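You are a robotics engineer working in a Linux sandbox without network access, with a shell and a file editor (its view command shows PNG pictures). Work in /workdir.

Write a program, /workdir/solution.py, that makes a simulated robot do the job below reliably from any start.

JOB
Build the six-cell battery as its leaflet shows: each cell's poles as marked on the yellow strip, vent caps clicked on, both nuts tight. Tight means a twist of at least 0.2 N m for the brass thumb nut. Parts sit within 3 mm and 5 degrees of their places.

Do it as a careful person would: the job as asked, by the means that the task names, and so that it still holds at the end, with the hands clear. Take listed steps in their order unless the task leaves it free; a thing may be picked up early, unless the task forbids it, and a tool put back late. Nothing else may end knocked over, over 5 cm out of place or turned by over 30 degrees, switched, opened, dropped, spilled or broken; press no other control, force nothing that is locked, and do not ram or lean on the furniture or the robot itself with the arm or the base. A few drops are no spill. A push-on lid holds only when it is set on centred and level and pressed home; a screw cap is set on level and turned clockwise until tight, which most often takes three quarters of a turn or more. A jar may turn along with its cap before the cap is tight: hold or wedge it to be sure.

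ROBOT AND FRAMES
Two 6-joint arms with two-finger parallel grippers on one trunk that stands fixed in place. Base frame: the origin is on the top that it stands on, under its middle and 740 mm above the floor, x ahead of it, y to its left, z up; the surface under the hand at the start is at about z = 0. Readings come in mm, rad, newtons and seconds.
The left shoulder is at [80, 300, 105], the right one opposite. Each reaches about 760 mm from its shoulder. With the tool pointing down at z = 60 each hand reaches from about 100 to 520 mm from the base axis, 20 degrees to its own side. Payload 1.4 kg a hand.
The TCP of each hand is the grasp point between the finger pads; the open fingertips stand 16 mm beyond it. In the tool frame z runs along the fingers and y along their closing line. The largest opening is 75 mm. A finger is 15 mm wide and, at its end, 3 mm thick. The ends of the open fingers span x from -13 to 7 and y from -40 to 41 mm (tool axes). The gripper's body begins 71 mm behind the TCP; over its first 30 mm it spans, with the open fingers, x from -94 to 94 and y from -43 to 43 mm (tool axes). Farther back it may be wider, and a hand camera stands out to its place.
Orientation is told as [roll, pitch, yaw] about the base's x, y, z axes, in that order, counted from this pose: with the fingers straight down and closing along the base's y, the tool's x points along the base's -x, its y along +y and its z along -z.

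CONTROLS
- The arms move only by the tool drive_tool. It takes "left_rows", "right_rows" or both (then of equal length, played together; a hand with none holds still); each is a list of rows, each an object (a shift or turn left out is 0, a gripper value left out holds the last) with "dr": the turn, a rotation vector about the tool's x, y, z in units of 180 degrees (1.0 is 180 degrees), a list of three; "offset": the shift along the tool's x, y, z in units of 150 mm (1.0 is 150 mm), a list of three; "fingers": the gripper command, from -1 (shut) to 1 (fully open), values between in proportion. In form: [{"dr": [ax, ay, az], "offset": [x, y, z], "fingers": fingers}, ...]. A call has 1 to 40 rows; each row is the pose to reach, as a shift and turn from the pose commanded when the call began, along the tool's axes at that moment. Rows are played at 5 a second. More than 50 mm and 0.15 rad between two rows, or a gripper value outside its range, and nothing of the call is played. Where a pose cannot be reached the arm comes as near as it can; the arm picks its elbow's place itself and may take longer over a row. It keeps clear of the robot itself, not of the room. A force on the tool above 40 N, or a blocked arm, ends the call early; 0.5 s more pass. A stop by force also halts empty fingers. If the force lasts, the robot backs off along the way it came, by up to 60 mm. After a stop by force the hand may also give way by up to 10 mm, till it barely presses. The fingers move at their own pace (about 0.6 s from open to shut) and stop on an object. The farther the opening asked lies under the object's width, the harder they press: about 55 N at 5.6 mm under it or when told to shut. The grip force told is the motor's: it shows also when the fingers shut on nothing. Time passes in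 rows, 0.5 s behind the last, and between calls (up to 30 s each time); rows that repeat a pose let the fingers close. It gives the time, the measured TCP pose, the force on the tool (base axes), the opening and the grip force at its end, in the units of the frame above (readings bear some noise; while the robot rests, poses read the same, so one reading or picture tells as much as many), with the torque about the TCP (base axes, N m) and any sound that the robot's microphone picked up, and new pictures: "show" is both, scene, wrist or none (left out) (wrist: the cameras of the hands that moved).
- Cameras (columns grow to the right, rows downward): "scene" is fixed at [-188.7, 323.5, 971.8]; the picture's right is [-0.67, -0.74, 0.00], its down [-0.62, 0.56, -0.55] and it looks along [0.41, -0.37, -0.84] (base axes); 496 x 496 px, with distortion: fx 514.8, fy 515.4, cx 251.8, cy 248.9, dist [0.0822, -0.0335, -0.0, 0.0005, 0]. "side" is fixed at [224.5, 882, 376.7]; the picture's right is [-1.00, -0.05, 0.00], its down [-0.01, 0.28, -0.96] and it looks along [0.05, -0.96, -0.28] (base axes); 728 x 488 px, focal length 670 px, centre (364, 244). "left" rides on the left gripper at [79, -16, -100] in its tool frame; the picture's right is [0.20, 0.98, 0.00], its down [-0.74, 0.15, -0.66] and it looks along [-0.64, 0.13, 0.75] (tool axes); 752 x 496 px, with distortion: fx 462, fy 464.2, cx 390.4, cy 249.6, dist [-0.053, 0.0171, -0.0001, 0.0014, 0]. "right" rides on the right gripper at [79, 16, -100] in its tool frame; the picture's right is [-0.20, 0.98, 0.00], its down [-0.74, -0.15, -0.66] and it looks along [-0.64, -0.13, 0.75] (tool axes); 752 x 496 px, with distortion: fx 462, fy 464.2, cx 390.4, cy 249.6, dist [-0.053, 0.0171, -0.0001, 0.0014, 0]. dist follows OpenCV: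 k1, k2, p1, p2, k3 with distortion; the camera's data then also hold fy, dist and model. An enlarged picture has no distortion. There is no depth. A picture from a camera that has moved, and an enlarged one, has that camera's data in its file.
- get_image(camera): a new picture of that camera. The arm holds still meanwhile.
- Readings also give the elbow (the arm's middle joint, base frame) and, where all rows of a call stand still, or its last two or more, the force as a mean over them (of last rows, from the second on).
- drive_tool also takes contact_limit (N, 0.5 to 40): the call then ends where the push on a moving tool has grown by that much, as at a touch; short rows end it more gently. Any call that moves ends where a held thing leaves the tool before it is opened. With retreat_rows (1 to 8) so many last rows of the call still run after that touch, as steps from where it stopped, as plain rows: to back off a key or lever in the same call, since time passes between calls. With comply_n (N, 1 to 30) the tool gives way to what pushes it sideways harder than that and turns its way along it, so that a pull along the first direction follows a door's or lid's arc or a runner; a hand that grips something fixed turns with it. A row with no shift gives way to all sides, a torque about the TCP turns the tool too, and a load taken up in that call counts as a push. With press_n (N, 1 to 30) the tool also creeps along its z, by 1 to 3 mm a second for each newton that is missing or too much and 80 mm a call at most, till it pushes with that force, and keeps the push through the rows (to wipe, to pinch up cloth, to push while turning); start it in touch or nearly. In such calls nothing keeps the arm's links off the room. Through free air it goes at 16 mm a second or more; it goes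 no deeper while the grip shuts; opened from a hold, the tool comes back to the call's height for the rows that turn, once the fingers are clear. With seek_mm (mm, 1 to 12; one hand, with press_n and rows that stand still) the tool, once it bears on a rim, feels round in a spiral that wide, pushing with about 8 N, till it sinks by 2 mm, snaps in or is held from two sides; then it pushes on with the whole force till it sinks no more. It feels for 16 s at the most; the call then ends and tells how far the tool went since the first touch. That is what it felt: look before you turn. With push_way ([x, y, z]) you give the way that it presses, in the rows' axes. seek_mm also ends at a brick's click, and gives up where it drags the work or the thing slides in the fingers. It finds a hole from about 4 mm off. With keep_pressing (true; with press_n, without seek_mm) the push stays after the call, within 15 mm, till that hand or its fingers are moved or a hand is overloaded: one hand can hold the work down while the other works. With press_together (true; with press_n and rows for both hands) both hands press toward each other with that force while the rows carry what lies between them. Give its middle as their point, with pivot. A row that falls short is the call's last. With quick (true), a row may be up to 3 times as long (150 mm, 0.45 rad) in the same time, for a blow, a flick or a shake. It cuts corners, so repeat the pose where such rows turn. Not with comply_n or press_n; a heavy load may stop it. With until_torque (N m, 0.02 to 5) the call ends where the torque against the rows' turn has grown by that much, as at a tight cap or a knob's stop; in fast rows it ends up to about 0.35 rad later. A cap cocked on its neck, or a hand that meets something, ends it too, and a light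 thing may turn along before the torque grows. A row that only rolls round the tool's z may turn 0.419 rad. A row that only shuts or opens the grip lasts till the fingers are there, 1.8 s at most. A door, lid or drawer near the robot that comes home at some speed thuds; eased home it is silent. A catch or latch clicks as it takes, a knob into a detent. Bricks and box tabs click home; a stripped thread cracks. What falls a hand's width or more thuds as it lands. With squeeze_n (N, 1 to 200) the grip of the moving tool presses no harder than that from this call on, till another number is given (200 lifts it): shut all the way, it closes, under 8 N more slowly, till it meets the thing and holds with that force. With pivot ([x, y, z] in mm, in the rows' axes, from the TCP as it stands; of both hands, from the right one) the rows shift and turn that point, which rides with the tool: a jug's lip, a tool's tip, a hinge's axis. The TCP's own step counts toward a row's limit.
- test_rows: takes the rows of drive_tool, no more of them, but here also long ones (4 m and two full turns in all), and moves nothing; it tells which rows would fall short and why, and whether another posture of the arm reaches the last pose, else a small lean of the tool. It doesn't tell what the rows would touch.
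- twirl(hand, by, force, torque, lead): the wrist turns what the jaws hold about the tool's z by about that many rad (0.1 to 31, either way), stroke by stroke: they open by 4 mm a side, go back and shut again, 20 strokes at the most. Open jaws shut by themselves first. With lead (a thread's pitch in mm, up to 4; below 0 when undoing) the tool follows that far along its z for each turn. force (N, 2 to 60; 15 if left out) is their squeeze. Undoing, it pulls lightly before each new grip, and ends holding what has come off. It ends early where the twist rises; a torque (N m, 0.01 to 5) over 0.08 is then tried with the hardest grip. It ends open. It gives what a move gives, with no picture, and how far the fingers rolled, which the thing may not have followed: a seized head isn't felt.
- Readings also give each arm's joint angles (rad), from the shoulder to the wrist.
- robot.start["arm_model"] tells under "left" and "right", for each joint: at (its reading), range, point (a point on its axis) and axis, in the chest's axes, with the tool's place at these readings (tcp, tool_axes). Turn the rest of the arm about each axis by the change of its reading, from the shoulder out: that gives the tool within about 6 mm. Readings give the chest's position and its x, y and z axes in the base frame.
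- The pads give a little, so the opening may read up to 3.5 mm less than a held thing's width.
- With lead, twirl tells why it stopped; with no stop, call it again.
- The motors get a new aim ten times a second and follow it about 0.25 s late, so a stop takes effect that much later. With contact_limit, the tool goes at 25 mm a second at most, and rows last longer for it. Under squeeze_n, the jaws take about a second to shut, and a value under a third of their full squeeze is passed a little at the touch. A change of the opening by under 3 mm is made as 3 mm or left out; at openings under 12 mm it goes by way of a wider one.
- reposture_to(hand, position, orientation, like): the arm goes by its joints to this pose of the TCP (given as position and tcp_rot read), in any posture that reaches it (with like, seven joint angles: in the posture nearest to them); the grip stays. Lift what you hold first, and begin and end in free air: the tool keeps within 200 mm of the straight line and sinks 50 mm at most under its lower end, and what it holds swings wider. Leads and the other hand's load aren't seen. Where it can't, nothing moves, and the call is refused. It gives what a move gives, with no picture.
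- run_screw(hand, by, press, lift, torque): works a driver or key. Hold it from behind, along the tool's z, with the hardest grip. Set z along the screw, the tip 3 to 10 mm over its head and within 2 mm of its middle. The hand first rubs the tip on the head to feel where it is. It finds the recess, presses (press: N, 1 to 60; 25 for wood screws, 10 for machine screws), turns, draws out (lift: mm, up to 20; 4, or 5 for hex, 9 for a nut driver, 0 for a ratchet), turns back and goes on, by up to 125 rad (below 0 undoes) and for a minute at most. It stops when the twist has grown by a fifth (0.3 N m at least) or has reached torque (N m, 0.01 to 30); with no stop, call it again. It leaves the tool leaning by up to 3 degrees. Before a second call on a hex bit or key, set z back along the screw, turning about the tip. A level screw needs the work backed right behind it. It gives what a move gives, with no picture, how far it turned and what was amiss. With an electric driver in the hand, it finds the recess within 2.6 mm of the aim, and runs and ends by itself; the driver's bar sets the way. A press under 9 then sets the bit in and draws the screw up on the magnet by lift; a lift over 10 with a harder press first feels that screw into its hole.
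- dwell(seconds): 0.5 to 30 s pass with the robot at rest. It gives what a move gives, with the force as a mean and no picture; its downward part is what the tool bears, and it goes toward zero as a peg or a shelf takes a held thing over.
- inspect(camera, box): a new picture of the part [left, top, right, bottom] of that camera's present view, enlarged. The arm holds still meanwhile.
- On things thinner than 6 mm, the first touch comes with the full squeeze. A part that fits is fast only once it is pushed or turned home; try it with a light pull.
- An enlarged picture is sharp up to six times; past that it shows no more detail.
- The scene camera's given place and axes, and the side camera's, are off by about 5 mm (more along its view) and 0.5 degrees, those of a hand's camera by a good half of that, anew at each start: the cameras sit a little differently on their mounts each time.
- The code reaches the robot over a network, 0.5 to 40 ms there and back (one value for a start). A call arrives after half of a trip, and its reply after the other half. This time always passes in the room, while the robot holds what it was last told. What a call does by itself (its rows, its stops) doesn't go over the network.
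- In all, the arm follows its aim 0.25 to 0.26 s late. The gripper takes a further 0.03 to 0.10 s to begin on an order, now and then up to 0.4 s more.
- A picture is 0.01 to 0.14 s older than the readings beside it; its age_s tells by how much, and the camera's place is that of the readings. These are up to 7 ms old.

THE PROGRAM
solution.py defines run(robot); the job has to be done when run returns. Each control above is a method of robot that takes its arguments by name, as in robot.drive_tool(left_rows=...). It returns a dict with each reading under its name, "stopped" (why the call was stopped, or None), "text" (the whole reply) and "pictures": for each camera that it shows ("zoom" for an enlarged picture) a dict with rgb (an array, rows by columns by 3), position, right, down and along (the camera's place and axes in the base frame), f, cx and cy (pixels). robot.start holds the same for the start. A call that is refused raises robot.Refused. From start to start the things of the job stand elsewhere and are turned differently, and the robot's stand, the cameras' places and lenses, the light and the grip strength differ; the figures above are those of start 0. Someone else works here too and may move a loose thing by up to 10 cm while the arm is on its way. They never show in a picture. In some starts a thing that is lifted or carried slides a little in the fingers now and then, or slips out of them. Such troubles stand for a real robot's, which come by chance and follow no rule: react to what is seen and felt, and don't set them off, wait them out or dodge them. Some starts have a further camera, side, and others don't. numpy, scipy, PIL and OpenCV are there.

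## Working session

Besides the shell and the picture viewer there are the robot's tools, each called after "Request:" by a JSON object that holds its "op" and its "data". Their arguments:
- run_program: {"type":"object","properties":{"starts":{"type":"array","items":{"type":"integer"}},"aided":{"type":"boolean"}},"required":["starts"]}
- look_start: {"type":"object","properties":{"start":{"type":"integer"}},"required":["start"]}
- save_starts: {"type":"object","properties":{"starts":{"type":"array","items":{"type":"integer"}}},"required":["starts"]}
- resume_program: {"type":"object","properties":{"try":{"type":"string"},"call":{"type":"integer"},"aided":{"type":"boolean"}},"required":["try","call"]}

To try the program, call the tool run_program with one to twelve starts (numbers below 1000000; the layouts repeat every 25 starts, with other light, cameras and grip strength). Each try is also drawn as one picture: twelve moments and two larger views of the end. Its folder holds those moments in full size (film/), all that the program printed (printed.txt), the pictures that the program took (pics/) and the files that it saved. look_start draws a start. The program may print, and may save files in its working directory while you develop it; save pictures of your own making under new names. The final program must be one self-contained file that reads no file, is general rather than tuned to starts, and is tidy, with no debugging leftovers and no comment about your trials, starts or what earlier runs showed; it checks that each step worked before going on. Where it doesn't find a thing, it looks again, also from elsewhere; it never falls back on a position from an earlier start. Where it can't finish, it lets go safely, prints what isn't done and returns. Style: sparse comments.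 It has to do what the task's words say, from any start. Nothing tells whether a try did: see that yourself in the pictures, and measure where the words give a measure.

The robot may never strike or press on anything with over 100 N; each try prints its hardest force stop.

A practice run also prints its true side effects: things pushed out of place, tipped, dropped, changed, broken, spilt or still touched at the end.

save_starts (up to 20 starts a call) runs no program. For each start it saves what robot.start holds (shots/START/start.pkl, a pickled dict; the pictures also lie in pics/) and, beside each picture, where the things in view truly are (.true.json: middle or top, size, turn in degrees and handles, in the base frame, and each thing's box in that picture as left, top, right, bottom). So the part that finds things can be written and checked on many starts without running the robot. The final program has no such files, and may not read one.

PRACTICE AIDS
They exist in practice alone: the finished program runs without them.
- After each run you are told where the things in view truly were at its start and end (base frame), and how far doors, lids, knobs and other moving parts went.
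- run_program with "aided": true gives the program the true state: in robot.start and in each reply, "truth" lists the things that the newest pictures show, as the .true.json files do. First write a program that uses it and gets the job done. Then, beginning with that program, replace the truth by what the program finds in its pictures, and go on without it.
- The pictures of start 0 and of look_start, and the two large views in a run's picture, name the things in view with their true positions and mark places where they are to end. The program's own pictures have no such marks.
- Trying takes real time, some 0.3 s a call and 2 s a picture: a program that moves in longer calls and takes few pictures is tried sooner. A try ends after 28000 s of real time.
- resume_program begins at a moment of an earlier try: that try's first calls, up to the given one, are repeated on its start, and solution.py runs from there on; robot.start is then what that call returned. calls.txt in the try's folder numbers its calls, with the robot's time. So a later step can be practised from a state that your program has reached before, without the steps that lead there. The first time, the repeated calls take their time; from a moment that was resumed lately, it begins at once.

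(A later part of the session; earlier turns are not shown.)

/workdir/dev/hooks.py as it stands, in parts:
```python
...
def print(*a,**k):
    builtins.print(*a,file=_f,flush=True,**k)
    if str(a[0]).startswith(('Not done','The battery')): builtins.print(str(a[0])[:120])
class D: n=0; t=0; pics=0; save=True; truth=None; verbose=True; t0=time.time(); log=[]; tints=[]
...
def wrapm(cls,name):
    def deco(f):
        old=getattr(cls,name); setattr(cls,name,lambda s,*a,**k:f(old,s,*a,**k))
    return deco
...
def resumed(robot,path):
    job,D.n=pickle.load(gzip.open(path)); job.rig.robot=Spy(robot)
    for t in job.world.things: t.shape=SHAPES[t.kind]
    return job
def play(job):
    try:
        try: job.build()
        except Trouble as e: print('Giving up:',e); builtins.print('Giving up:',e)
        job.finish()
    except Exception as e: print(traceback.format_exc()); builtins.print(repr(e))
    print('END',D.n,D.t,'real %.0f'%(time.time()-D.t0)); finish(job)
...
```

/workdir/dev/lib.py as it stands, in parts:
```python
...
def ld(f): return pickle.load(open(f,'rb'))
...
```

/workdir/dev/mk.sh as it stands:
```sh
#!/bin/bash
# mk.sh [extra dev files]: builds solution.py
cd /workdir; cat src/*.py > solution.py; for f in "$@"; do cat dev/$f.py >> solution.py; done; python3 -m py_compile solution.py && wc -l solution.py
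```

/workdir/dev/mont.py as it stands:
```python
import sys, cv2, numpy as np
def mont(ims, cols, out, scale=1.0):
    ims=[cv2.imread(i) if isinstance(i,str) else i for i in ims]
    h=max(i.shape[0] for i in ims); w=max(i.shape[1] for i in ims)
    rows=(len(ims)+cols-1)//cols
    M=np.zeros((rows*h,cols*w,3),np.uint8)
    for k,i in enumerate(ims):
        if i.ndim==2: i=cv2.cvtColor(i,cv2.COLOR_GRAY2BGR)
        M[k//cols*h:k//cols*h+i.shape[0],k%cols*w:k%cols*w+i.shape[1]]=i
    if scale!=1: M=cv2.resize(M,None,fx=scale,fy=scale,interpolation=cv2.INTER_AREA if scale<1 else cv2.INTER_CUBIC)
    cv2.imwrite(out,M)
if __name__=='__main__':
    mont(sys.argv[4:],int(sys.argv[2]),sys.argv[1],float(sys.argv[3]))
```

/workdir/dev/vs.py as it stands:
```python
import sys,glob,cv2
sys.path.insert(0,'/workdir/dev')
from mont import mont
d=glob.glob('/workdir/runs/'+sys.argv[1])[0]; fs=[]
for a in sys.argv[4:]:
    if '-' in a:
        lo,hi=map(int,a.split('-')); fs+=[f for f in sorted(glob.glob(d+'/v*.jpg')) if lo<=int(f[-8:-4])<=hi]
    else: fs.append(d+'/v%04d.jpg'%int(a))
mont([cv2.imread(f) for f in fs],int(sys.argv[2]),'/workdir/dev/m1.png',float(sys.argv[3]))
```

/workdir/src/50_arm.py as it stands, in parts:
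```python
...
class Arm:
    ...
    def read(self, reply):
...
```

```bash
cd /workdir; cat src/90_job.py
```

```text
# ---------------------------------------------------------------- the job

def allow(mm, up, tilt, yaw):
    return np.array([mm, mm, up, tilt * DEG, tilt * DEG, yaw * DEG])


class Job:
    # How near a part must be over its place before it goes down.
    AIM = dict(cell=allow(1.2, 2.5, 1.5, 2), cap=allow(0.6, 1.5, 2.5, 30), link=allow(0.8, 1.5, 2.5, 2),
               cover=allow(0.8, 2, 1, 0.35), nut=allow(0.5, 1.5, 2, 30))

    # Where else to aim if it doesn't go in: mm along and across the line of sight, and degrees. For the rest, and for the cover.
    TRIES = ([(0, 0, 0), (1.5, 0, 0), (-1.5, 0, 0), (0, 1.2, 0), (0, -1.2, 0), (3, 0, 0), (-3, 0, 0)],
             [(0, 0, 0), (0, 0, 0), (0, 0, 0.7), (0, 0, -0.7), (2, 0, 0), (-2, 0, 0), (0, 2, 0), (0, -2, 0)])

    # Twists (N m) as read, with the joints' friction: from where a nut bears, and where it is well tight.
    SNUG, TIGHT = 0.18, 0.5

    def __init__(self, robot):
        self.rig = Rig(robot)
        self.world, self.space, self.belief = self.rig.world, self.rig.space, self.rig.belief
        self.planner, self.steps, self.rounds = Planner(self.rig), [], []
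        self.part, self.troubles, self.shaken = None, 0, False

    def lay_out(self):
        """The leaflet's steps. The carrier's frame has the strip at -y and pocket 1 at -x."""
        rig, world = self.rig, self.world
        if not rig.explore(lambda: world.all('carrier')):
            raise Trouble('the carrier is not to be found')
        carrier = world.all('carrier')[0]
        for _ in range(3):
            side = int(world.strip < 0)
            if abs(world.strip) > 5 and (abs(world.marks[side]) > 2).sum() >= 3:
                break
            out = carrier.where()[:3, 1] * (2 * side - 1)
            marks = move(carrier.where(), np.outer(np.arange(6) - 2.5, PITCH * X) + 25 * Z) + 32 * out
            rig.view_from_above(rig.arms, marks, np.ones(6), out)
        if not world.strip:
            raise Trouble('the yellow strip was not seen')
        side = int(world.strip < 0)
        red_first = (world.marks[side] * (-1) ** np.arange(6)).sum() * (1 - 2 * side) >= 0
        carrier.become(carrier.guess() @ flat(0, 0, np.pi * side))
        pockets = [Place('cell', f'cell {i + 1}', carrier, flat((i - 2.5) * PITCH, 0, np.pi * ((i % 2 == 0) != red_first), FLOOR)) for i in range(6)]
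        caps = [Place('cap', f'vent cap {i + 1}', pocket, pose(LID * Z)) for i, pocket in enumerate(pockets)]
        links = [Place('link', f'link {i + 1}-{i + 2}', carrier, flat((i - 2) * PITCH, POST * (-1) ** i, 0, FLOOR + COLLAR), pockets[i:i + 2])
                 for i in range(5)]
        cover = Place('cover', 'the cover', carrier, pose(COVER_SEAT * Z))
        nuts = [Place('nut', f'thumb nut {i + 1}', carrier, pose((x, 0, NUT_SEAT + THREAD_START))) for i, x in enumerate((-STUD, STUD))]
        self.steps = [pockets[::2], pockets[1::2], caps, links[::2], links[1::2], [cover], nuts]
        # One nut run home alone would tip the cover, so the other is brought down to it first.
        self.rounds = [(nuts[0], 0.6), (nuts[1], None), (nuts[0], None), (nuts[1], None)]

    def line(self, arm, T, grasp, rises):
        Q, leans = arm.column(T[None], grasp[None], np.asarray(rises, float))
        if np.isinf(leans).any():
            raise Trouble(f'out of the {arm.name} arm\'s reach')
        return Q[0]

    def rise(self, arm, T, height, speed=0.6):
        """Straight up from here, or leaning about T where reach runs out."""
        Q, leans = arm.column(T[None], (inv(T) @ arm.where())[None], np.linspace(0, height, 12)[1:])
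        if np.isfinite(leans[0, 0]):
            self.rig.glide(arm, Q[np.isfinite(leans)], speed)

    def sight(self, arm, T, grasp, height, point):
        """Takes the hand over T, set back as far as its camera needs to have the point in view."""
        back = unit((T @ grasp)[:3, 0] * (1, 1, 0))
        ways = np.array([(k, h) for h in (1, 0.8, 0.6) for k in (0, 25, 50, 80, 120)])
        Q, leans = arm.column(np.array([pose(k * back + h * height * Z) @ T for k, h in ways]), grasp, np.zeros(1))
        Q, leans = Q[:, 0], leans[:, 0]
        eyes = arm.where(Q) @ arm.mount.T
        P = ((point - eyes[:, :3, 3])[:, None] @ eyes[:, :3, :3])[:, 0]
        gaps = self.space.gaps(arm, Q, max(arm.opening, arm.width * bool(arm.held)), arm.held and move(arm.held.T, arm.held.shape.bulk))
        cost = 30 * np.maximum(-0.3 - P[:, 1] / P[:, 2], 0) + ways @ (0.01, -3) + 30 * np.exp(-gaps.min(1) / 4) + leans
        cost[leans > (22 * DEG if arm.held and arm.held.kind == 'cell' else 1)] += 50
        self.rig.travel(arm, Q[cost.argmin()])

    def take(self, arm, part, later):
        rig, grips, kind = self.rig, GRIPS[part.kind], part.kind
        rises, choice = self.planner.rises(kind, ENTRY[kind] * (part.where()[2, 3] > 5)), None
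        for _ in range(5):
            costs = self.planner.at_part(arm, part) + later
            if choice is not None and costs[choice] < costs.min() + 2 and part.fit and norm(part.where()[:3, 3] - T[:3, 3]) < 15:
                break
            choice = np.unravel_index(costs.argmin(), costs.shape)
            if np.isinf(costs[choice]):
                raise Trouble(f'no way to take the {kind} as it now lies')
            turned, grasp, width = grips.turns[choice[0]], grips.poses[choice[1]], grips.widths[choice[1]]
            T = part.where() @ turned
            arm.opening = min(width + 22, 75)
            self.sight(arm, T, grasp, rises[2] + 45, move(T, part.shape.key))
            rig.look(arm, part)
            if part.lost:
                raise Trouble(f'the {kind} has been moved')
        else:
            raise Trouble(f'the {kind} was not seen well')
        Q = self.line(arm, part.where() @ turned, grasp, rises)
        spares = np.array([22, 16, 11, self.planner.spare])
        gaps = np.array([self.space.gaps(arm, Q, width + spare, skip=part)[:, 2:].min() for spare in spares])
        spare = spares[np.argmax(np.minimum(gaps, spares / 2) + 0.01 * spares)]
        arm.opening, room = min(width + spare, 75), np.clip(min(gaps[spares == spare][0], spare / 2) / 3, 1, 2.5)
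        rig.travel(arm, Q[2], 0.6)
        if part not in rig.look(arm, part, most=4, seek=False):
            raise Trouble(f'the {kind} is not under the hand')
        T = part.where() @ turned
        rig.settle(arm, pose(rises[2] * Z) @ T @ grasp, grips.pad, allow(room, 5, 4, 4), 5)
        rig.glide(arm, self.line(arm, T, grasp, rises[1::-1]), 0.3)
        if not rig.settle(arm, T @ grasp, grips.pad, allow(1.8, 1.3, 3, 3 if kind != 'cover' else 1.5) * (1, 1, 1, 1, 1, 9 if len(grips.turns) > 2 else 1), 6):
            if norm(move(arm.where(), grips.pad) - move(T @ grasp, grips.pad)) > 4:
                raise Trouble(f'the fingers did not get round the {kind}')
        rig.shut(arm)
        if not width - 4.5 < arm.width < width + 2.5:
            raise Trouble(f'the fingers missed the {kind}')
        self.hold(arm, part)
        self.rise(arm, arm.held.where(), grips.top)
        rig.look(arm, part, most=3)

    def hold(self, arm, part):
        """The part now rides with the hand, squared and centred between the fingers."""
        floor = self.world.floor
        floor.votes[floor.near(part, 15) & (part.where()[2, 3] < 5)] = 2
        part.pass_to(arm)
        arm.held, arm.gripped = part, arm.width
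        self.unsettle(part, 1.0, 2.0)
        pinch = part.shape.key[2] * Z
        across = part.T[1, :3]
        axes = [Z] if len(GRIPS[part.kind].turns) > 2 else [Z, np.eye(3)[abs(across[:2]).argmin()]]
        rows = [np.r_[across, np.cross(pinch, across)]] + [np.r_[0, 0, 0, np.cross(axis, across)] for axis in axes]
        misses = np.r_[-move(part.T, pinch)[1], -(axes @ across)]
        self.belief.measure(Guess(None, rows @ part.A), misses, [0.3, 0.01, 0.01][:len(rows)])

    def unsettle(self, part, mm, deg):
        A = adjoint(pose(part.shape.key[2] * Z))
        part.loosen(A @ spread(mm, deg) @ A.T)

    def offset(self, part, seat):
        """How far a part is from its seat: sideways and upward (mm), tilt and turn (degrees)."""
        T = inv(seat) @ part.where()
        count = len(GRIPS[part.kind].turns)
        return norm(T[:2, 3]), T[2, 3], lean(T) / DEG, abs(wrap(yaw_of(T) * count)) / count / DEG * (count < 3)

    def watch(self, arm, part, place):
        """Looks at a part and at what it goes onto."""
        near = [p.part for p in place.pockets] + [place.base()] * (place.base() is not None)
        good = self.rig.look(arm, part, *near, most=3 + len(near), seek=False)
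        if part.kind == 'nut' and place.holder and part is arm.held:
            self.rig.overlook(move(place.where(), [0 * Z]), part, place.base(), detail=2.6, seek=False)
        if part.kind == 'cover' and place.holder:
            good += self.rig.overlook(move(place.base().where(), SHAPES['carrier'].bulk), part, place.base(), detail=1.3, seek=False)
            if place.base().lost:
                raise Trouble('the carrier has been moved')
        elif place.holder and not any(t.kind == 'carrier' or isinstance(t.holder, Thing) for t in good):
            raise Trouble(f'the place of {place.name} is not where it was')
        return part in good

    def put(self, arm, places):
        rig, part = self.rig, arm.held
        kind, grips = part.kind, GRIPS[part.kind]
        costs = {place: self.planner.at_place(arm, place, part)[:, 0] for place in places}
        place = min(costs, key=lambda p: costs[p].min())
        if np.isinf(costs[place].min()):
            if place.holder is None:
                raise Trouble(f'the {kind} cannot be set down with this grip')
            return self.set_down(arm, places)
        turned, rises = grips.turns[costs[place].argmin()], self.planner.rises(kind, place.entry)
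        seat = lambda: place.where() @ turned
        line = lambda heights: self.line(arm, seat(), inv(part.T), heights)
        self.unsettle(part, 0.3, 0.7)
        aside = 70 * seat()[:3, 1] * np.sign(seat()[:3, 1] @ (arm.chain.base - seat()[:3, 3])) * (kind == 'cover' and place.entry > 0)
        self.sight(arm, pose(aside) @ seat(), inv(part.T), rises[-1], move(seat(), place.entry * Z))
        rig.look(arm, part, place.base())
        rig.travel(arm, line(rises)[-1], then=line(np.linspace(rises[-1], place.entry + 8, 8)), speed=0.6)
        self.watch(arm, part, place)
        if place.holder is None:
            rig.glide(arm, line([3, -1]), 0.15, False)
        else:
            ahead = unit((part.where() - arm.camera().T)[:3, 3] * (1, 1, 0))
            for along, across, twist in self.TRIES[kind == 'cover']:
                shift = pose(along * ahead + across * np.cross(Z, ahead))
                if self.insert(arm, part, place, lambda: shift @ seat() @ flat(0, 0, twist * DEG)):
                    break
                rig.glide(arm, line(np.linspace(self.offset(part, seat())[1], place.entry + 6, 5)[1:]), 0.2)
                self.watch(arm, part, place)
            else:
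                raise Trouble(f'{place.name} does not go in')
            self.seated(part, place, seat())
        self.let_go(arm, place.base())
        self.check(arm, part, place, turned)

    def insert(self, arm, part, place, seat):
        rig, within, entry = self.rig, self.AIM[part.kind], place.entry
        height = lambda: self.offset(part, seat())[1]
        drop = np.eye(6)[1] / (norm(seat()[:2, 3] - arm.chain.base[:2]) - arm.chain.OUT)
        for attempt in range(4):
            hover = arm.where(self.line(arm, seat(), inv(part.T), [entry - 1])[0] - 4.5 * drop)
            if attempt and rig.settle(arm, hover, part.T[:3, 3], within, 0):
                break
            rig.settle(arm, hover, part.T[:3, 3], within)
            self.watch(arm, part, place)
        rig.drive(arm, arm.commands(arm.q + np.linspace(0, height() - entry + 6, 7)[[1, 2, 3, 4, 5, 6, 6], None] * drop))
        for force in (4, 7):
            if height() > entry - 3.5:
                self.press(arm, part, force)
        if part.kind == 'nut':
            return self.start_thread(arm, part, height)
        if height() > entry - 3:
            return False
        if part.kind == 'cap':
            return self.snap(arm, part)
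        rig.glide(arm, self.line(arm, seat(), inv(part.T), np.linspace(height(), -1.5, 4)[1:]), 0.15, False)
        self.unsettle(part, 0.7, 1.5)
        place.base().loosen(resting(0.7, 0.3))
        self.watch(arm, part, place)
        _, up, tilt, _ = self.offset(part, seat())
        return up < 3.5 and tilt < (2 if part.kind == 'cover' else 7)

    def press(self, arm, part, force):
        self.rig.drive(arm, [arm.q + arm.sag(arm.q) + arm.strain(arm.q, -force * Z, part.T[:3, 3])] * 2)

    def snap(self, arm, part):
        for force in range(8, 33, 4):
            self.press(arm, part, force)
            snapped = 'snap' in self.rig.heard
            if snapped:
                break
        self.press(arm, part, 0)
        return snapped

    def twist(self, arm, Q, push, speed):
        Q = arm.paced(Q, speed)
        Q = np.vstack([Q, Q[-1]])
        self.rig.drive(arm, arm.commands(Q) + [arm.strain(q, -push * Z, GRIPS['nut'].pad) for q in Q])

    def start_thread(self, arm, nut, height):
        """Turns the nut to and fro under a light push till it has dropped over the stud's tip."""
        for _ in range(2):
            T = pose(nut.where()[:3, 3])
            Q, free = (a[len(a) // 2:] for a in self.planner.sweep(arm, T, inv(T) @ arm.where(), nut))
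            path = Q[:1 + np.argmin(np.r_[free[1:23], 0])]
            self.twist(arm, path, 3, 0.5)
            if height() < 5:
                break
            self.twist(arm, path[::-1], 3, 0.5)
            if height() >= 5:
                break
        return height() < 5

    def seated(self, part, place, seat):
        """A part that has gone home shows where it was in the hand, which betters the aim with the next one."""
        base = place.base().guess()
        off = (base @ (inv(base.T) @ seat)).inv() @ part.guess()
        self.belief.measure(Guess(None, off.A[:2]), -nudge_of(off.T)[:2], [0.6, 0.6])

    def let_go(self, arm, holder):
        rig, part = self.rig, arm.held
        T = part.where()
        spares = np.array([14, 10, 7, 5])
        gaps = np.array([self.space.gaps(arm, arm.q, arm.gripped + spare + 1.5)[0, 4:].min() for spare in spares])
        part.pass_to(holder)
        arm.held = None
        rig.release(arm, arm.gripped + 1.5 + spares[np.argmax(np.minimum(gaps, spares / 2))])
        self.rise(arm, T, GRIPS[part.kind].clear + 15, 0.3)

    def sits(self, part, place, play=1.0):
        seats = place.where() @ GRIPS[part.kind].turns[:2]
        side, up, tilt, turn = min((self.offset(part, seat) for seat in seats), key=lambda off: off[3])
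        return side < 2 * play and abs(up) < (5 if part.kind == 'nut' else 1.6 * play) and max(tilt, turn) < 3.3 * play

    def check(self, arm, part, place, turned):
        """Makes sure that a part that was let go sits as it should, by a second look from elsewhere if need be."""
        rig, grips, seat = self.rig, GRIPS[part.kind], place.where() @ turned
        if place.holder is None:
            part.restart(seat, resting(3, 4))
            part.moves += 1
            self.rise(arm, seat, grips.top - grips.clear - 15)
            return rig.look(arm, part)
        home, doubt = inv(part.holder.where()) @ seat, spread((1.2, 1.2, 3.5 if part.kind == 'nut' else 1.2), 2)
        place.part = part
        for look in range(5):
            part.restart(home, doubt * (1, 1, 1, 9, 9)[look])
            if look > 1:
                rig.view_from_above([arm], move(seat, part.shape.bulk), np.ones(len(part.shape.bulk)), wanted=[part])
            seen = bool(part.fit) if look > 1 else self.watch(arm, part, place)
            if not look:
                self.rise(arm, seat, grips.top - grips.clear - 15)
            if seen and self.sits(part, place, 1 + 0.1 * look):
                return
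            if part.kind == 'cap' and look:
                return part.restart(home, doubt / 9)
            if seen and look > 2:
                break
        place.part = None
        if seen:
            part.pass_to(None)
        else:
            self.world.forget(part)
        raise Trouble(f'{place.name} does not sit right')

    def set_down(self, arm, places):
        spot = self.planner.relay(arm, arm.held, 0, self.planner.ends(places))[1]
        if spot is None:
            raise Trouble(f'no spot to set the {arm.held.kind} down on')
        self.put(arm, [spot])

    def torque(self, arm, nut):
        """The twist (N m) with which the nut resists a clockwise turn, the joints' friction included."""
        return arm.torque[2] + np.cross(arm.where()[:3, 3] - nut.where()[:3, 3], arm.force)[2] / 1000

    def wring(self, arm, nut, path, torque, near):
        """One stroke, in shorter steps near the seat and in the hardest grip once the nut bears. Returns its last twist."""
        at, end, firm = 0, len(path) - 1, torque > self.SNUG
        self.rig.shut(arm, 200 if firm else 25)
        if not 22 < arm.width < 27.5:
            raise Trouble('the fingers missed a nut')
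        last = 0
        while at < end:
            degrees = np.clip((0.9 - last) / 0.2, 1, 4) if firm else 30 if near else 360
            to = min(at + degrees / 5, end)
            Q = between(np.linspace(at, to, 2 + int(to - at)), np.arange(end + 1), path)
            if firm:
                self.rig.drive(arm, arm.commands(Q)[[-1, -1]])
            else:
                self.twist(arm, Q[1:], 1, 0.9)
            at, before, last = to, last, self.torque(arm, nut)
            torque = min((before + last) / 2, last) if firm else min(last, self.TIGHT)
            if torque > self.TIGHT:
                break
            if torque > self.SNUG and not firm and at < end:
                self.rig.shut(arm)
                firm = True
        self.rig.release(arm, NUT_OPENING)
        if torque <= self.TIGHT:
            self.rig.glide(arm, path[::-1])
        nut.T = nut.T @ pose(-THREAD_PITCH * at / 72 * Z)
        nut.loosen(spread((0, 0, 0.3), 0))
        return torque

    def screw(self, place, level=None):
        """Runs a nut down, stroke by stroke, to that height over the level cover; or else till it is tight."""
        rig, nut, cover = self.rig, place.part, self.steps[-2][0].part
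        self.part, height = nut, lambda: nut.T[2, 3] - NUT_SEAT
        nut.restart(pose((place.T[0, 3], 0, nut.T[2, 3])), spread((0.2, 0.2, 1), 0.3))
        arm, poses = self.planner.stroke(nut, place.where() @ pose(-THREAD_START * Z))
        arm.opening = NUT_OPENING
        self.sight(arm, nut.where(), poses[0], 60, nut.where()[:3, 3])
        rig.look(arm, nut, place.base())
        rig.travel(arm, self.line(arm, nut.where(), poses[0], [17])[0], 0.6)
        if not self.watch(arm, nut, place):
            raise Trouble(f'{place.name} is not under the hand')
        rig.glide(arm, self.line(arm, nut.where(), poses[0], [8, 0]), 0.3)
        torque = self.TIGHT * place.tight
        for _ in range(6 + 900 // len(poses)):
            cover.loosen(spread(0.15, 0.05))
            self.watch(arm, nut, place)
            if level is not None and height() < level + 2 * (torque > self.SNUG):
                break
            rig.settle(arm, nut.where() @ poses[0], GRIPS['nut'].pad, allow(2, 1.5, 3, 6), 3)
            torque = self.wring(arm, nut, arm.solve(nut.where() @ poses)[0], torque, height() < 1.5 or torque > self.SNUG)
            place.tight = torque > self.TIGHT
            if place.tight:
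                break
        else:
            raise Trouble(f'{place.name} does not run down')
        self.rise(arm, nut.where(), 50, 0.4)

    def advance(self, places):
        """Makes one move toward filling one of these places."""
        rig, world, kind = self.rig, self.world, places[0].kind
        carrier = self.steps[0][0].holder
        if carrier.lost:
            rig.overlook(world.floor.grid[world.floor.near(carrier, 100)])
        for arm in rig.arms:
            if arm.held:
                return self.set_down(arm, places) if carrier.lost or arm.held.failures % 3 == 2 else self.put(arm, places)
        if not rig.explore(lambda: world.loose(kind) and not carrier.lost):
            raise Trouble(f'no {"carrier" if carrier.lost else kind} is to be found')
        astray = [t for t in world.loose(kind) if t.T[2, 3] > 5]
        cost, arm, self.part, targets, later = self.planner.choose(astray or world.loose(kind), places)
        if np.isinf(cost):
            raise Trouble(f'no {kind} can be brought to its place')
        self.take(arm, self.part, later)
        self.put(arm, targets)

    def recover(self):
        """Gets a working hand clear, and finds out how things stand."""
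        rig = self.rig
        for arm in rig.arms:
            if arm.held and arm.width < arm.gripped - 4:
                self.world.forget(arm.held)
                arm.held = None
            if not arm.held and arm.opening < arm.width + 1:
                rig.release(arm, arm.width + 12)
            if abs(arm.q - arm.rest).max() > 0.1:
                T = arm.held.where() if arm.held else arm.where()
                self.rise(arm, T, np.clip(170 - T[2, 3], 10, 70), 0.4)
                rig.look(arm, arm.held)
        self.shaken = False

    def insist(self, step, patience):
        """Repeats a step till it goes through."""
        for left in range(patience, -1, -1):
            try:
                if self.shaken:
                    self.recover()
                return step()
            except Trouble as trouble:
                self.shaken = True
                if not left:
                    raise
                print('Trying again:', trouble)
                if self.part:
                    self.part.failures += 1

    def build(self):
        if not self.steps:
            self.insist(self.rig.survey, 3)
            self.insist(self.lay_out, 3)
        for places in self.steps:
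            while not all(place.part for place in places):
                self.insist(lambda: self.advance([place for place in places if not place.part]), 9)
        while self.rounds:
            self.insist(lambda: self.screw(*self.rounds[0]), 6)
            self.rounds.pop(0)

    def clear(self, arm):
        if arm.held:
            self.put(arm, self.planner.spots(arm.held, 24))
        self.rig.travel(arm, PARK)

    def finish(self):
        """Sets down what is still held, takes the hands away, and tells what isn't done."""
        for arm in sorted(self.rig.arms, key=lambda arm: not arm.held):
            try:
                self.insist(lambda: self.clear(arm), 3)
            except Trouble as trouble:
                print(f'The {arm.name} hand is not back at rest:', trouble)
        undone = [f'{place.name} is not in place' for places in self.steps for place in places if not place.part]
        undone += [f'{place.name} is not tight' for places in self.steps[-1:] for place in places if not place.tight]
        print('Not done: ' + ('; '.join(undone) or 'the whole job') if undone or not self.steps else 'The battery is built.')


def run(robot):
    job = Job(robot)
    try:
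        job.build()
    except Trouble as trouble:
        print('Giving up:', trouble)
    job.finish()
```

```bash
cd /workdir; grep -n "ADVANCE\|Trying\|RECOVER" runs/023_start0/log.txt | cut -c1-150 | head -50; awk '/ADVANCE 5[6-9][0-9]/{f=1} f{print; n++} n>60{exit}' runs/023_start0/log.txt | cut -c1-220
```

```text
36:ADVANCE 33 t=55 cpu=12 ['cell 1', 'cell 3', 'cell 5'] scales [-2.5  2.2 18.3  2.8 -0.7  8.6  0.9]
55:ADVANCE 60 t=96 cpu=15 ['cell 1', 'cell 3'] scales [-2.8  4.1 18.   3.1 -0.9  9.4  1. ]
75:ADVANCE 88 t=137 cpu=18 ['cell 1'] scales [-2.7  3.8 18.   3.4 -0.8  7.9  1. ]
87:Trying again: the place of cell 1 is not where it was
88:RECOVER 102 166.7 [('right', array([ 339., -204.,  128.]), 51.6)]
90:ADVANCE 106 t=171 cpu=21 ['cell 1'] scales [-2.7  3.8 18.   3.6 -0.7  7.8  1. ]
93:Trying again: the place of cell 1 is not where it was
94:RECOVER 110 178.4 [('right', array([ 338., -204.,  130.]), 51.6)]
97:ADVANCE 114 t=182 cpu=22 ['cell 1'] scales [-2.7  4.  18.   3.6 -0.7  7.9  1. ]
103:ADVANCE 124 t=198 cpu=24 ['cell 1'] scales [-2.7  4.2 17.9  3.5 -0.7  8.   1. ]
123:ADVANCE 148 t=235 cpu=29 ['cell 2', 'cell 4', 'cell 6'] scales [-2.4  4.5 18.3  4.4 -0.6  9.   1. ]
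142:ADVANCE 172 t=272 cpu=32 ['cell 2', 'cell 4'] scales [-2.3  4.3 18.2  4.6 -0.3  8.8  1. ]
160:ADVANCE 203 t=314 cpu=36 ['cell 2'] scales [-2.2  4.3 18.3  4.6  0.   8.8  1. ]
185:ADVANCE 224 t=358 cpu=49 ['cell 2'] scales [-2.2  4.3 18.9  6.1  0.1  8.7  1. ]
227:ADVANCE 268 t=426 cpu=62 ['vent cap 1', 'vent cap 2', 'vent cap 3', 'vent cap 4', 'vent cap 5', 'vent cap 6'] scales [-2.6  3.8 20.9  5.8 -0.2  7.
246:ADVANCE 299 t=465 cpu=67 ['vent cap 2', 'vent cap 3', 'vent cap 4', 'vent cap 5', 'vent cap 6'] scales [-2.6  4.  15.9  6.1 -0.1  7.6  1.6]
264:ADVANCE 337 t=513 cpu=72 ['vent cap 2', 'vent cap 3', 'vent cap 4', 'vent cap 5'] scales [-2.3  3.8 12.9  6.  -0.2  7.5  1.6]
285:ADVANCE 370 t=558 cpu=76 ['vent cap 3', 'vent cap 4', 'vent cap 5'] scales [-2.3  3.6 11.6  6.2 -0.1  7.5  1.6]
303:ADVANCE 398 t=594 cpu=80 ['vent cap 3', 'vent cap 4'] scales [-2.2  3.6 11.   6.6 -0.2  7.5  1.6]
321:ADVANCE 425 t=631 cpu=84 ['vent cap 4'] scales [-2.2  3.5 10.6  6.6 -0.1  7.5  1.6]
339:ADVANCE 451 t=668 cpu=87 ['link 1-2', 'link 3-4', 'link 5-6'] scales [-2.2  3.5 10.3  6.6 -0.   7.5  1.6]
357:ADVANCE 476 t=705 cpu=90 ['link 3-4', 'link 5-6'] scales [-2.3  3.3 10.1  6.6  0.1  7.5  1.6]
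375:ADVANCE 505 t=742 cpu=93 ['link 3-4'] scales [-2.2  3.4  9.8  6.4  0.2  7.6  1.6]
393:ADVANCE 534 t=785 cpu=97 ['link 2-3', 'link 4-5'] scales [-2.2  3.4  9.7  6.4  0.4  7.7  1.6]
411:ADVANCE 565 t=824 cpu=100 ['link 2-3'] scales [-2.2  3.3  9.7  6.2  0.4  7.6  1.6]
429:ADVANCE 590 t=857 cpu=103 ['the cover'] scales [-2.3  3.2  9.6  6.1  0.5  7.5  1.6]
651:Trying again: the cover does not go in
652:RECOVER 1112 1388.4 [('right', array([325., -99., 182.]), 15.6)]
654:ADVANCE 1116 t=1393 cpu=171 ['the cover'] scales [-2.5  5.2 11.   5.  -0.1  5.6  1.7]
867:Trying again: the cover does not go in
868:RECOVER 1635 1876.5 [('right', array([ 340., -110.,  176.]), 15.6)]
870:ADVANCE 1639 t=1881 cpu=225 ['the cover'] scales [-2.8  5.7 10.9  4.9 -0.   5.6  1.9]
875:ADVANCE 1649 t=1901 cpu=227 ['the cover'] scales [-2.8  5.7 10.9  4.9  0.   5.2  1.9]
878:Trying again: a move was refused: row 6 steps farther than a row can; nothing moved
879:RECOVER 1651 1902.6 [('right', array([295.,  53., 204.]), 36.7)]
880:Trying again: a move was refused: row 5 steps farther than a row can; nothing moved
881:RECOVER 1653 1904.8 [('right', array([296.,  53., 204.]), 36.7)]
882:Trying again: a move was refused: row 5 steps farther than a row can; nothing moved
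883:RECOVER 1655 1906.6 [('right', array([296.,  53., 204.]), 36.7)]
884:Trying again: a move was refused: row 5 steps farther than a row can; nothing moved
885:RECOVER 1657 1908.4 [('right', array([296.,  53., 205.]), 36.7)]
886:Trying again: a move was refused: row 5 steps farther than a row can; nothing moved
887:RECOVER 1659 1910.4 [('right', array([296.,  53., 205.]), 36.7)]
888:Trying again: a move was refused: row 5 steps farther than a row can; nothing moved
889:RECOVER 1661 1912.2 [('right', array([296.,  53., 205.]), 36.7)]
890:Trying again: a move was refused: row 5 steps farther than a row can; nothing moved
891:RECOVER 1663 1914.0 [('right', array([296.,  53., 205.]), 36.7)]
892:Trying again: a move was refused: row 5 steps farther than a row can; nothing moved
893:RECOVER 1665 1915.8 [('right', array([296.,  53., 205.]), 36.7)]
894:Trying again: a move was refused: row 5 steps farther than a row can; nothing moved
ADVANCE 565 t=824 cpu=100 ['link 2-3'] scales [-2.2  3.3  9.7  6.2  0.4  7.6  1.6]
  choose 565-565 0.3s cost 6.2 right link at [ 175. -206.] -> ['link 2-3']
   look 567 W car=55 cov!0 cel=79 cel!77 cel=73 cel!0 lin=94
   look 569 W car=64 cov!0 cel!0 lin=88
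   settle 569 0 [ 0.8  0.5  0.5 -0.  -0.2  0. ] -> [ 0.8  0.5  0.5 -0.  -0.2  0. ] True
   settle 570 1 [ 1.1  1.6  0.5  0.2 -0.3  0. ] -> [ 0.2 -0.2  0.9 -0.2 -0.1  0.2] True
  hold 572-572 0.0s w 13.0 q [ 0.78 -0.61  2.64  0.88 -0.16 -0.7 ]
   look 574 W car=67 cel=72 lin=77
  take 565-574 1.0s w 13.0 in hand [ 5.02 -0.09 23.39] [-0.35  0.01 -0.94]
   look 576 W car!13 cov=90 cel=67 cel!7 cel!32 cel!0 lin=64
   look 578 W car!0 cov=86 cel=64 cel!0 cel=66 lin=68
   settle 578 3 [-0.7 -1.7 -3.7  0.8 -0.6  0.3] -> [-0.4 -0.4  0.7  1.3 -0.8 -0.5] True
   look 582 W car!0 cov=85 cel=56 cel!0 cel=61 lin=64
   settle 582 0 [-0.3 -0.2  0.4  1.3 -0.9 -0.5] -> [-0.3 -0.2  0.4  1.3 -0.9 -0.5] True
   look 585 W car!0 cov=83 cel=63 cel!0 cel=45 lin=64
  insert 578-585 0.6s link 2-3 True off [0.67 0.33 0.73 0.29] rel [0.59 0.31 0.33] F [2.7 1.2 1.9] q [0.45 0.16 1.64 1.23 0.38 1.14]
   look 589 W car!0 cov=86 cel=44 cel=67 cel=66 lin=70
  check 588-590 0.3s link 2-3 off [0.96 0.22 0.25 0.3 ] rel [ 0.59 -0.76  0.22]
ADVANCE 590 t=857 cpu=103 ['the cover'] scales [-2.3  3.2  9.6  6.1  0.5  7.5  1.6]
  choose 590-590 0.1s cost 1.4 right cover at [498. -28.] -> ['the cover']
   look 592 W car=49 cov=92 cel=72 nut=68
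   look 594 W cov=80 nut=64
   settle 594 2 [ 1.2 -5.7 -8.5 -0.3  0.8 -0.5] -> [ 1.9  0.7  1.   0.1 -0.8 -0.2] True
   settle 597 2 [-0.1 -1.7  2.7 -0.1  0.  -0.2] -> [-0.5 -0.6 -0.3  0.5 -0.2  0.2] True
  hold 600-600 0.0s w 15.6 q [0.47 0.85 0.97 1.1  0.52 1.04]
   look 602 W cov=64 nut=74
  take 590-602 0.7s w 15.6 in hand [16.42  0.18 33.98] [-0.5   0.   -0.87]
   look 604 W cov=66 car=48 nut=71
   look 606 W cov=72 car!0 nut=72
   look 607 S car=82 cov=72 cel=84 cel=79 cel=92 cel!0 cel=81 cel=81 cel=82 cel=73 cel!0 lin=67 lin=67 lin=77 lin=81 lin=77 lin!4 cap=81 cap=77 cap=82 cap=79 cap=74 cap=82 lea!0
   watch True sd [0.61 0.46 0.52] [0.2  0.18 0.17] rel [  62.3  -178.02  -27.89] [-3.54 -1.26 -2.48]
   settle 607 12 [-175.4  -70.7   50.5   -1.     2.8    2.5] -> [-157.7  -47.2   92.8   -0.9    4.3    2. ] False
   look 620 W cov=70 car=51 cel!50 nut=66
   look 621 S car=81 cov=78 cel=83 cel=81 cel=90 cel!0 cel=82 cel=76 cel=88 cel=77 cel!0 lin=67 lin=72 lin=77 lin=79 lin=68 lin!3 cap=79 cap=78 cap=84 cap=81 cap=79 cap=80
   watch True sd [0.6  0.38 0.46] [0.23 0.21 0.17] rel [  38.59 -158.3   -69.96] [-4.28  1.89 -1.47]
   settle 621 0 [-156.9  -46.3   92.6    2.1    3.6    1.5] -> [-156.9  -46.3   92.6    2.1    3.6    1.5] False
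   settle 621 12 [-156.9  -46.3   92.6    2.1    3.6    1.5] -> [-146.8  -50.8  113.1   -0.1    2.1    1. ] False
   look 634 W cov=67 car=51 cel=65 nut=66
   look 635 S car=80 cov=79 cel=83 cel=81 cel=89 cel!0 cel=81 cel=79 cel=86 cel=78 cel!0 lin=67 lin=73 lin=80 lin=84 lin=74 lin!2 cap=78 cap=77 cap=84 cap=79 cap=80 cap=80
   watch True sd [0.53 0.31 0.38] [0.18 0.16 0.14] rel [  44.09 -148.09  -90.86] [-2.82 -0.44 -1.06]
   settle 635 0 [-146.5  -51.4  113.4   -0.2    2.1    1.1] -> [-146.5  -51.4  113.4   -0.2    2.1    1.1] False
   settle 635 12 [-146.5  -51.4  113.4   -0.2    2.1    1.1] -> [-142.6  -48.9  115.2    0.1    1.4    0.8] False
   look 648 W cov=69 car=52 cel=74 nut=69
   look 649 S car=80 cov=80 cel=83 cel=81 cel=88 cel!0 cel=81 cel=81 cel=86 cel=78 cel!0 lin=74 lin=64 lin=82 lin=81 lin=74 lin!5 cap=76 cap=79 cap=84 cap=79 cap=79 cap=80
   watch True sd [0.5  0.29 0.36] [0.16 0.14 0.13] rel [  42.27 -143.78  -92.87] [-2.12 -0.2  -0.87]
   settle 649 0 [-142.3  -49.4  115.4    0.1    1.4    0.9] -> [-142.3  -49.4  115.4    0.1    1.4    0.9] False
   settle 649 12 [-142.3  -49.4  115.4    0.1    1.4    0.9] -> [-134.1  -47.   119.1    0.8   -0.4    0.8] False
   look 662 W car=50 cov=69 cel=79 cel!29
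   look 663 S car=80 cov=80 cel=83 cel=80 cel=89 cel!0 cel=80 cel=79 cel=86 cel=79 cel!0 lin=68 lin=72 lin=80 lin=80 lin=67 lin!3 cap=79 cap=77 cap=83 cap=81 cap=79 cap=79
   watch True sd [0.49 0.26 0.33] [0.15 0.15 0.13] rel [  40.33 -135.59  -96.88] [-0.36  0.36 -0.91]
   look 667 W car=68 cel=76 cel=44 cov=68
   look 668 S car=83 cov=73 cel=88 cel=82 cel=86 cel!0 cel=83 cel=82 cel=87 cel=77 cel!0 lin=72 lin=71 lin=76 lin=84 lin=69 lin!2 cap=79 cap=78 cap=82 cap=77 cap=81 cap=85
   watch True sd [0.54 0.23 0.27] [0.19 0.21 0.17] rel [ 12.51 -73.81 -92.09] [ 3.95  2.24 -1.51]
  insert 607-668 6.9s the cover False off [ 74.87 -92.09   4.53   1.51] rel [ 73.3   16.13 -91.93] F [-1.1 -0.8 -3.7] q [0.44 0.44 1.52 1.02 0.57 1.07]
   look 670 W car=72 cov=64 cel=70 cel!29
   look 671 S car=79 cov=71 cel=88 cel=84 cel=92 cel!0 cel=81 cel=79 cel=86 cel=80 cel!0 lin=72 lin=72 lin=74 lin=79 lin=68 lin!2 cap=75 cap=78 cap=83 cap=81 cap=80 cap=79
   watch True sd [0.44 0.22 0.29] [0.15 0.17 0.14] rel [ 15.57 -77.25 -58.19] [ 3.74  2.2  -1.24]
   settle 671 12 [-77.  -19.6  80.9   2.7  -4.4   1.2] -> [-55.5  -8.1  91.9   2.4  -3.9   1.1] False
   look 684 W car!28 cel=77 cel=78 cov=72
   look 685 S car=81 cov=70 cel=87 cel=78 cel=89 cel=91 cel=83 cel=79 cel=85 cel=76 cel!0 lin=74 lin=73 lin=74 lin=81 lin=65 lin!2 cap=76 cap=79 cap=82 cap=81 cap=82 cap=72
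   watch True sd [0.39 0.23 0.23] [0.16 0.17 0.14] rel [  5.83 -55.   -69.17] [ 3.14  2.05 -1.15]
```

```bash
cd /workdir; python3 dev/vs.py 023_start0 4 0.5 585-640
```

```text
(no output)
```

View /workdir/dev/m1.png

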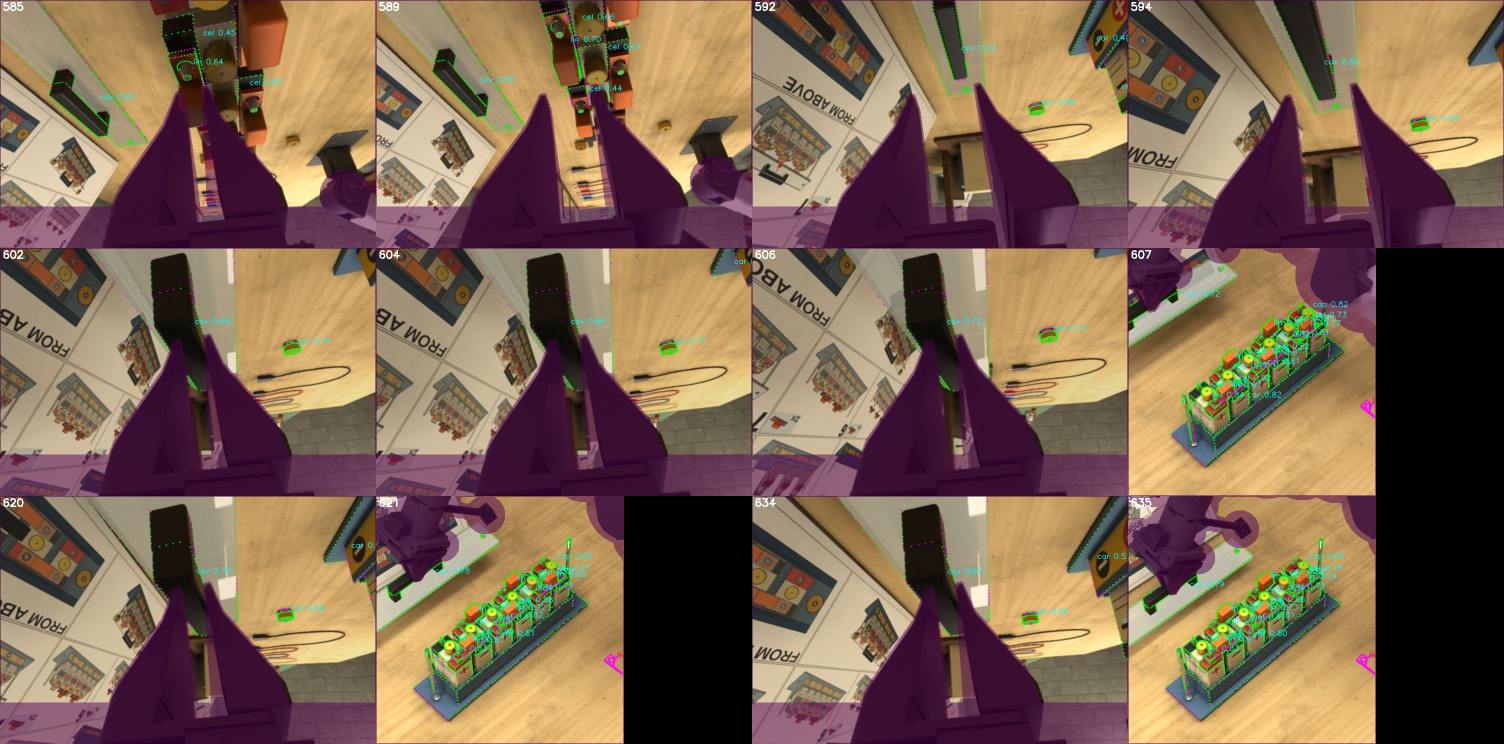

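```bash
cd /workdir; sed -n 598,612p runs/023_start0/calls.txt | cut -c1-420; cd dev; cat > t20.py <<'E'
from lib import *
L=ld(sys.argv[1]+'/log.pkl'); lo,hi=int(sys.argv[2]),int(sys.argv[3])
for d in L:
    if lo<=d['n']<=hi: print(d['n'],'%.0f'%d['t'],d['arm'][0],d['rows'],'q',d['q'].round(3),'cmd-q',((d['C'][-1]-d['q'])*1000).round(),'F',d['F'],'w',d['w'])
E
python3 t20.py ../runs/023_start0 598 622
```

```text
598 867.5 s drive_tool
599 868.5 s drive_tool
600 869.8 s drive_tool
601 872.2 s drive_tool
602 872.2 s get_image
603 873.2 s drive_tool
604 873.3 s get_image
605 874.2 s drive_tool
606 874.3 s get_image
607 874.5 s inspect
608 876.6 s drive_tool
609 878.2 s drive_tool
610 879.5 s drive_tool
611 880.5 s drive_tool
612 881.5 s drive_tool
598 868 r 2 q [0.46 0.85 0.99 1.08 0.52 1.05] cmd-q [  3. -26.  31. -26. -12. -10.] F [ 1.4  0.3 -1. ] w 37.0
599 868 r 2 q [0.47 0.85 0.97 1.1  0.52 1.04] cmd-q [  2. -24.  49. -43.  -3. -11.] F [-2.2 -1.1 -2.1] w 37.0
600 870 r 3 q [0.47 0.85 0.97 1.1  0.52 1.04] cmd-q [  2. -22.  47. -43.  -3. -11.] F [1.5 0.6 0.8] w 15.6
601 872 r 9 q [0.47 1.01 0.36 1.53 0.52 1.04] cmd-q [  -1.  -65.  187. -113.   -0.   -5.] F [-1.7 -1.5 -1.6] w 15.6
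603 873 r 14 q [0.46 1.   0.38 1.52 0.52 1.04] cmd-q [  -10. -1227.  1267.   -71.    40.    56.] F [-0.6 -0.6 -2.3] w 15.6
605 874 r 16 q [0.46 0.99 0.33 1.53 0.52 1.04] cmd-q [  63. -911. 1193. -259.   33.  -22.] F [-2.  -1.2 -1.8] w 15.6
608 877 r 2 q [0.45 0.92 0.72 1.51 0.51 1.09] cmd-q [  51. -827.  982.  -66.   23.   34.] F [ 4.   1.8 -1.2] w 15.6
609 878 r 2 q [0.44 0.46 1.64 0.75 0.55 1.07] cmd-q [  53. -695.  687.  128.   14.  -10.] F [-0.3 -2.3 16.8] w 15.6
610 880 r 2 q [0.44 0.6  1.11 1.05 0.49 1.07] cmd-q [  47. -676.  678.  114.   34.   27.] F [-2.8 -0.9 -2.9] w 15.6
611 880 r 2 q [0.44 0.67 1.02 1.11 0.49 1.07] cmd-q [  50. -696.  737.   59.   60.   29.] F [-6.2 -2.3 -2.8] w 15.6
612 882 r 2 q [0.44 0.65 1.23 1.02 0.5  1.08] cmd-q [  50. -742.  696.   93.   60.   24.] F [ 4.2  1.7 -0.7] w 15.6
613 882 r 2 q [0.44 0.65 1.15 1.03 0.5  1.07] cmd-q [  53. -704.  704.   91.   59.   18.] F [-3.5 -1.  -2.4] w 15.6
614 883 r 2 q [0.44 0.65 1.12 1.05 0.5  1.08] cmd-q [  54. -702.  708.   85.   63.   28.] F [-4.2 -0.8 -4.2] w 15.6
615 884 r 2 q [0.45 0.65 1.12 1.06 0.5  1.08] cmd-q [  58. -701.  717.   79.   60.   16.] F [-3.5 -1.3 -3.4] w 15.6
616 885 r 2 q [0.44 0.65 1.12 1.06 0.5  1.08] cmd-q [  49. -701.  716.   84.   64.   13.] F [-2.6 -0.9 -3.3] w 15.6
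617 886 r 2 q [0.44 0.65 1.12 1.06 0.5  1.07] cmd-q [  51. -705.  721.   87.   65.   11.] F [ 1.8  0.6 -0.2] w 15.6
618 887 r 2 q [0.45 0.65 1.12 1.06 0.5  1.07] cmd-q [  52. -701.  716.   86.   66.   11.] F [-1.8 -1.2 -2. ] w 15.6
619 888 r 2 q [0.44 0.65 1.12 1.07 0.51 1.07] cmd-q [  51. -698.  716.   80.   63.   27.] F [-3.2 -1.2 -2.4] w 15.6
622 891 r 2 q [0.44 0.63 1.27 0.98 0.54 1.05] cmd-q [  38. -734.  675.  116.   68.   15.] F [ 3.1  2.1 -1.5] w 15.6
```

```bash
cd /workdir; cat > dev/r_res.py <<'E'
@wrapm(Rig,'drive')
def _(old,s,arm,C,**k):
    try: return old(s,arm,C,**k)
    finally:
        print('DRIVE',D.n,len(C),arm.aimed,arm.q,[l for l in D.last['text'].split('\n') if not l.startswith(('left_','right_','chest','time'))], [k for k in D.last if not k.startswith(('left_','right_'))])
        if D.n>=605: raise SystemError
def run(robot):
    play(resumed(robot,'/workdir/runs/023_start0/job0590.pkl'))
E
sed -i '/^@wrapm(Job,.watch.)/,$!b' dev/hooks.py; python3 - <<'E'
s=open('/workdir/dev/hooks.py').read()
print(s[-900:])
E
dev/mk.sh hooks r_res; cd dev; python3 t20.py ../runs/023_start0 575 598
```

```text
:'%s %d deg tilt %.0f'%(r[0].name,5*len(r[1])-5,tiltof(r[1][0])))
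@wrapm(Job,'screw')
def _(old,s,p,l):
    dump(s,'job%04d.pkl'%D.n); print('SCREW',p.name,l,D.n,D.t); return old(s,p,l)
@wrapm(Job,'recover')
def _(old,s):
    dump(s,'job%04d.pkl'%D.n); print('RECOVER',D.n,D.t,[(a.name,a.where()[:3,3].round(),a.width) for a in s.rig.arms if abs(a.q-a.rest).max()>.1]); return old(s)
def finish(job):
    pickle.dump(D.log,open('log.pkl','wb')); dump(job,'end.pkl')
    if D.tints: np.save('tints.npy',np.vstack(D.tints))
@wrapm(Job,'watch')
def _(old,s,arm,part,place):
    r=old(s,arm,part,place)
    if place.holder and part.kind in ('cover','nut'):
        b=place.base().guess(); c=s.belief.cov((b@(inv(b.T)@part.where())).inv()@part.guess()); d=np.sqrt(np.diag(c)); n=nudge_of(inv(place.where())@part.where())
        print('   watch',r,'sd',d[:3],d[3:]/DEG,'rel',n[:3],n[3:]/DEG)
    return r

2284 solution.py
575 842 r 18 q [0.3  0.11 1.45 1.49 0.4  1.29] cmd-q [-10.  -8.  42. -36.  20.   9.] F [-3.   0.3 -3. ] w 13.0
577 844 r 8 q [0.47 0.17 1.55 1.31 0.36 1.12] cmd-q [  3. -26.  53. -50.  -5.  -8.] F [2.5 1.7 1. ] w 13.0
579 846 r 2 q [0.47 0.17 1.56 1.31 0.37 1.15] cmd-q [  2. -17.  53. -44.  -2.  11.] F [2.  0.7 0.9] w 13.0
580 847 r 2 q [0.47 0.18 1.56 1.31 0.35 1.12] cmd-q [  2.   2.  48. -43.  -8. -13.] F [-1.1 -1.1  0.3] w 13.0
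581 848 r 2 q [0.47 0.18 1.56 1.31 0.36 1.13] cmd-q [  3.  -4.  44. -41.  17.   5.] F [-0.3 -0.5  0. ] w 13.0
583 850 r 7 q [0.47 0.21 1.56 1.31 0.36 1.14] cmd-q [  1.   0.  47. -43.  18.   4.] F [-2.3 -0.4 -0.7] w 13.0
584 852 r 5 q [0.45 0.16 1.64 1.23 0.38 1.14] cmd-q [ -5. -22.  56. -55.  16. -16.] F [2.7 1.2 1.9] w 13.0
586 852 r 1 q [0.46 0.16 1.64 1.23 0.38 1.13] cmd-q [  0. -10.  44. -42.   5.  -2.] F [ 0.5 -0.3 -0.2] w 13.0
587 854 r 2 q [0.46 0.16 1.64 1.23 0.38 1.13] cmd-q [ -0. -10.  44. -41.   5.  -2.] F [ 0.8 -0.7 -0.6] w 28.1
588 855 r 5 q [0.46 0.18 1.5  1.36 0.38 1.13] cmd-q [ -5.   3.  35. -33.   5.   1.] F [-2.6 -1.5 -2.4] w 28.1
590 857 r 6 q [0.46 0.19 1.35 1.47 0.38 1.14] cmd-q [ -3. -36.  72. -53.  -0.   1.] F [1.9 1.3 1.2] w 28.1
591 860 r 10 q [0.36 0.8  0.76 1.39 0.55 1.16] cmd-q [ -8. -10.  96. -78.  19.   6.] F [-3.3 -0.4 -0.5] w 37.0
593 863 r 10 q [0.47 0.84 0.87 1.19 0.52 1.05] cmd-q [  0.   8.  65. -60.  -9. -12.] F [-0.4  0.   0.7] w 37.0
595 864 r 2 q [0.46 0.84 0.88 1.19 0.52 1.05] cmd-q [ -4.  -3.  81. -67.  -3. -10.] F [1.1 0.4 1.6] w 37.0
596 865 r 2 q [0.46 0.86 0.88 1.2  0.53 1.05] cmd-q [ -2.   1.  66. -46.  23.   8.] F [-4.8 -0.7 -0.8] w 37.0
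597 867 r 5 q [0.47 0.85 0.99 1.08 0.53 1.05] cmd-q [  1. -33.  59. -53.  -5. -10.] F [5.4 2.1 0.2] w 37.0
598 868 r 2 q [0.46 0.85 0.99 1.08 0.52 1.05] cmd-q [  3. -26.  31. -26. -12. -10.] F [ 1.4  0.3 -1. ] w 37.0
```

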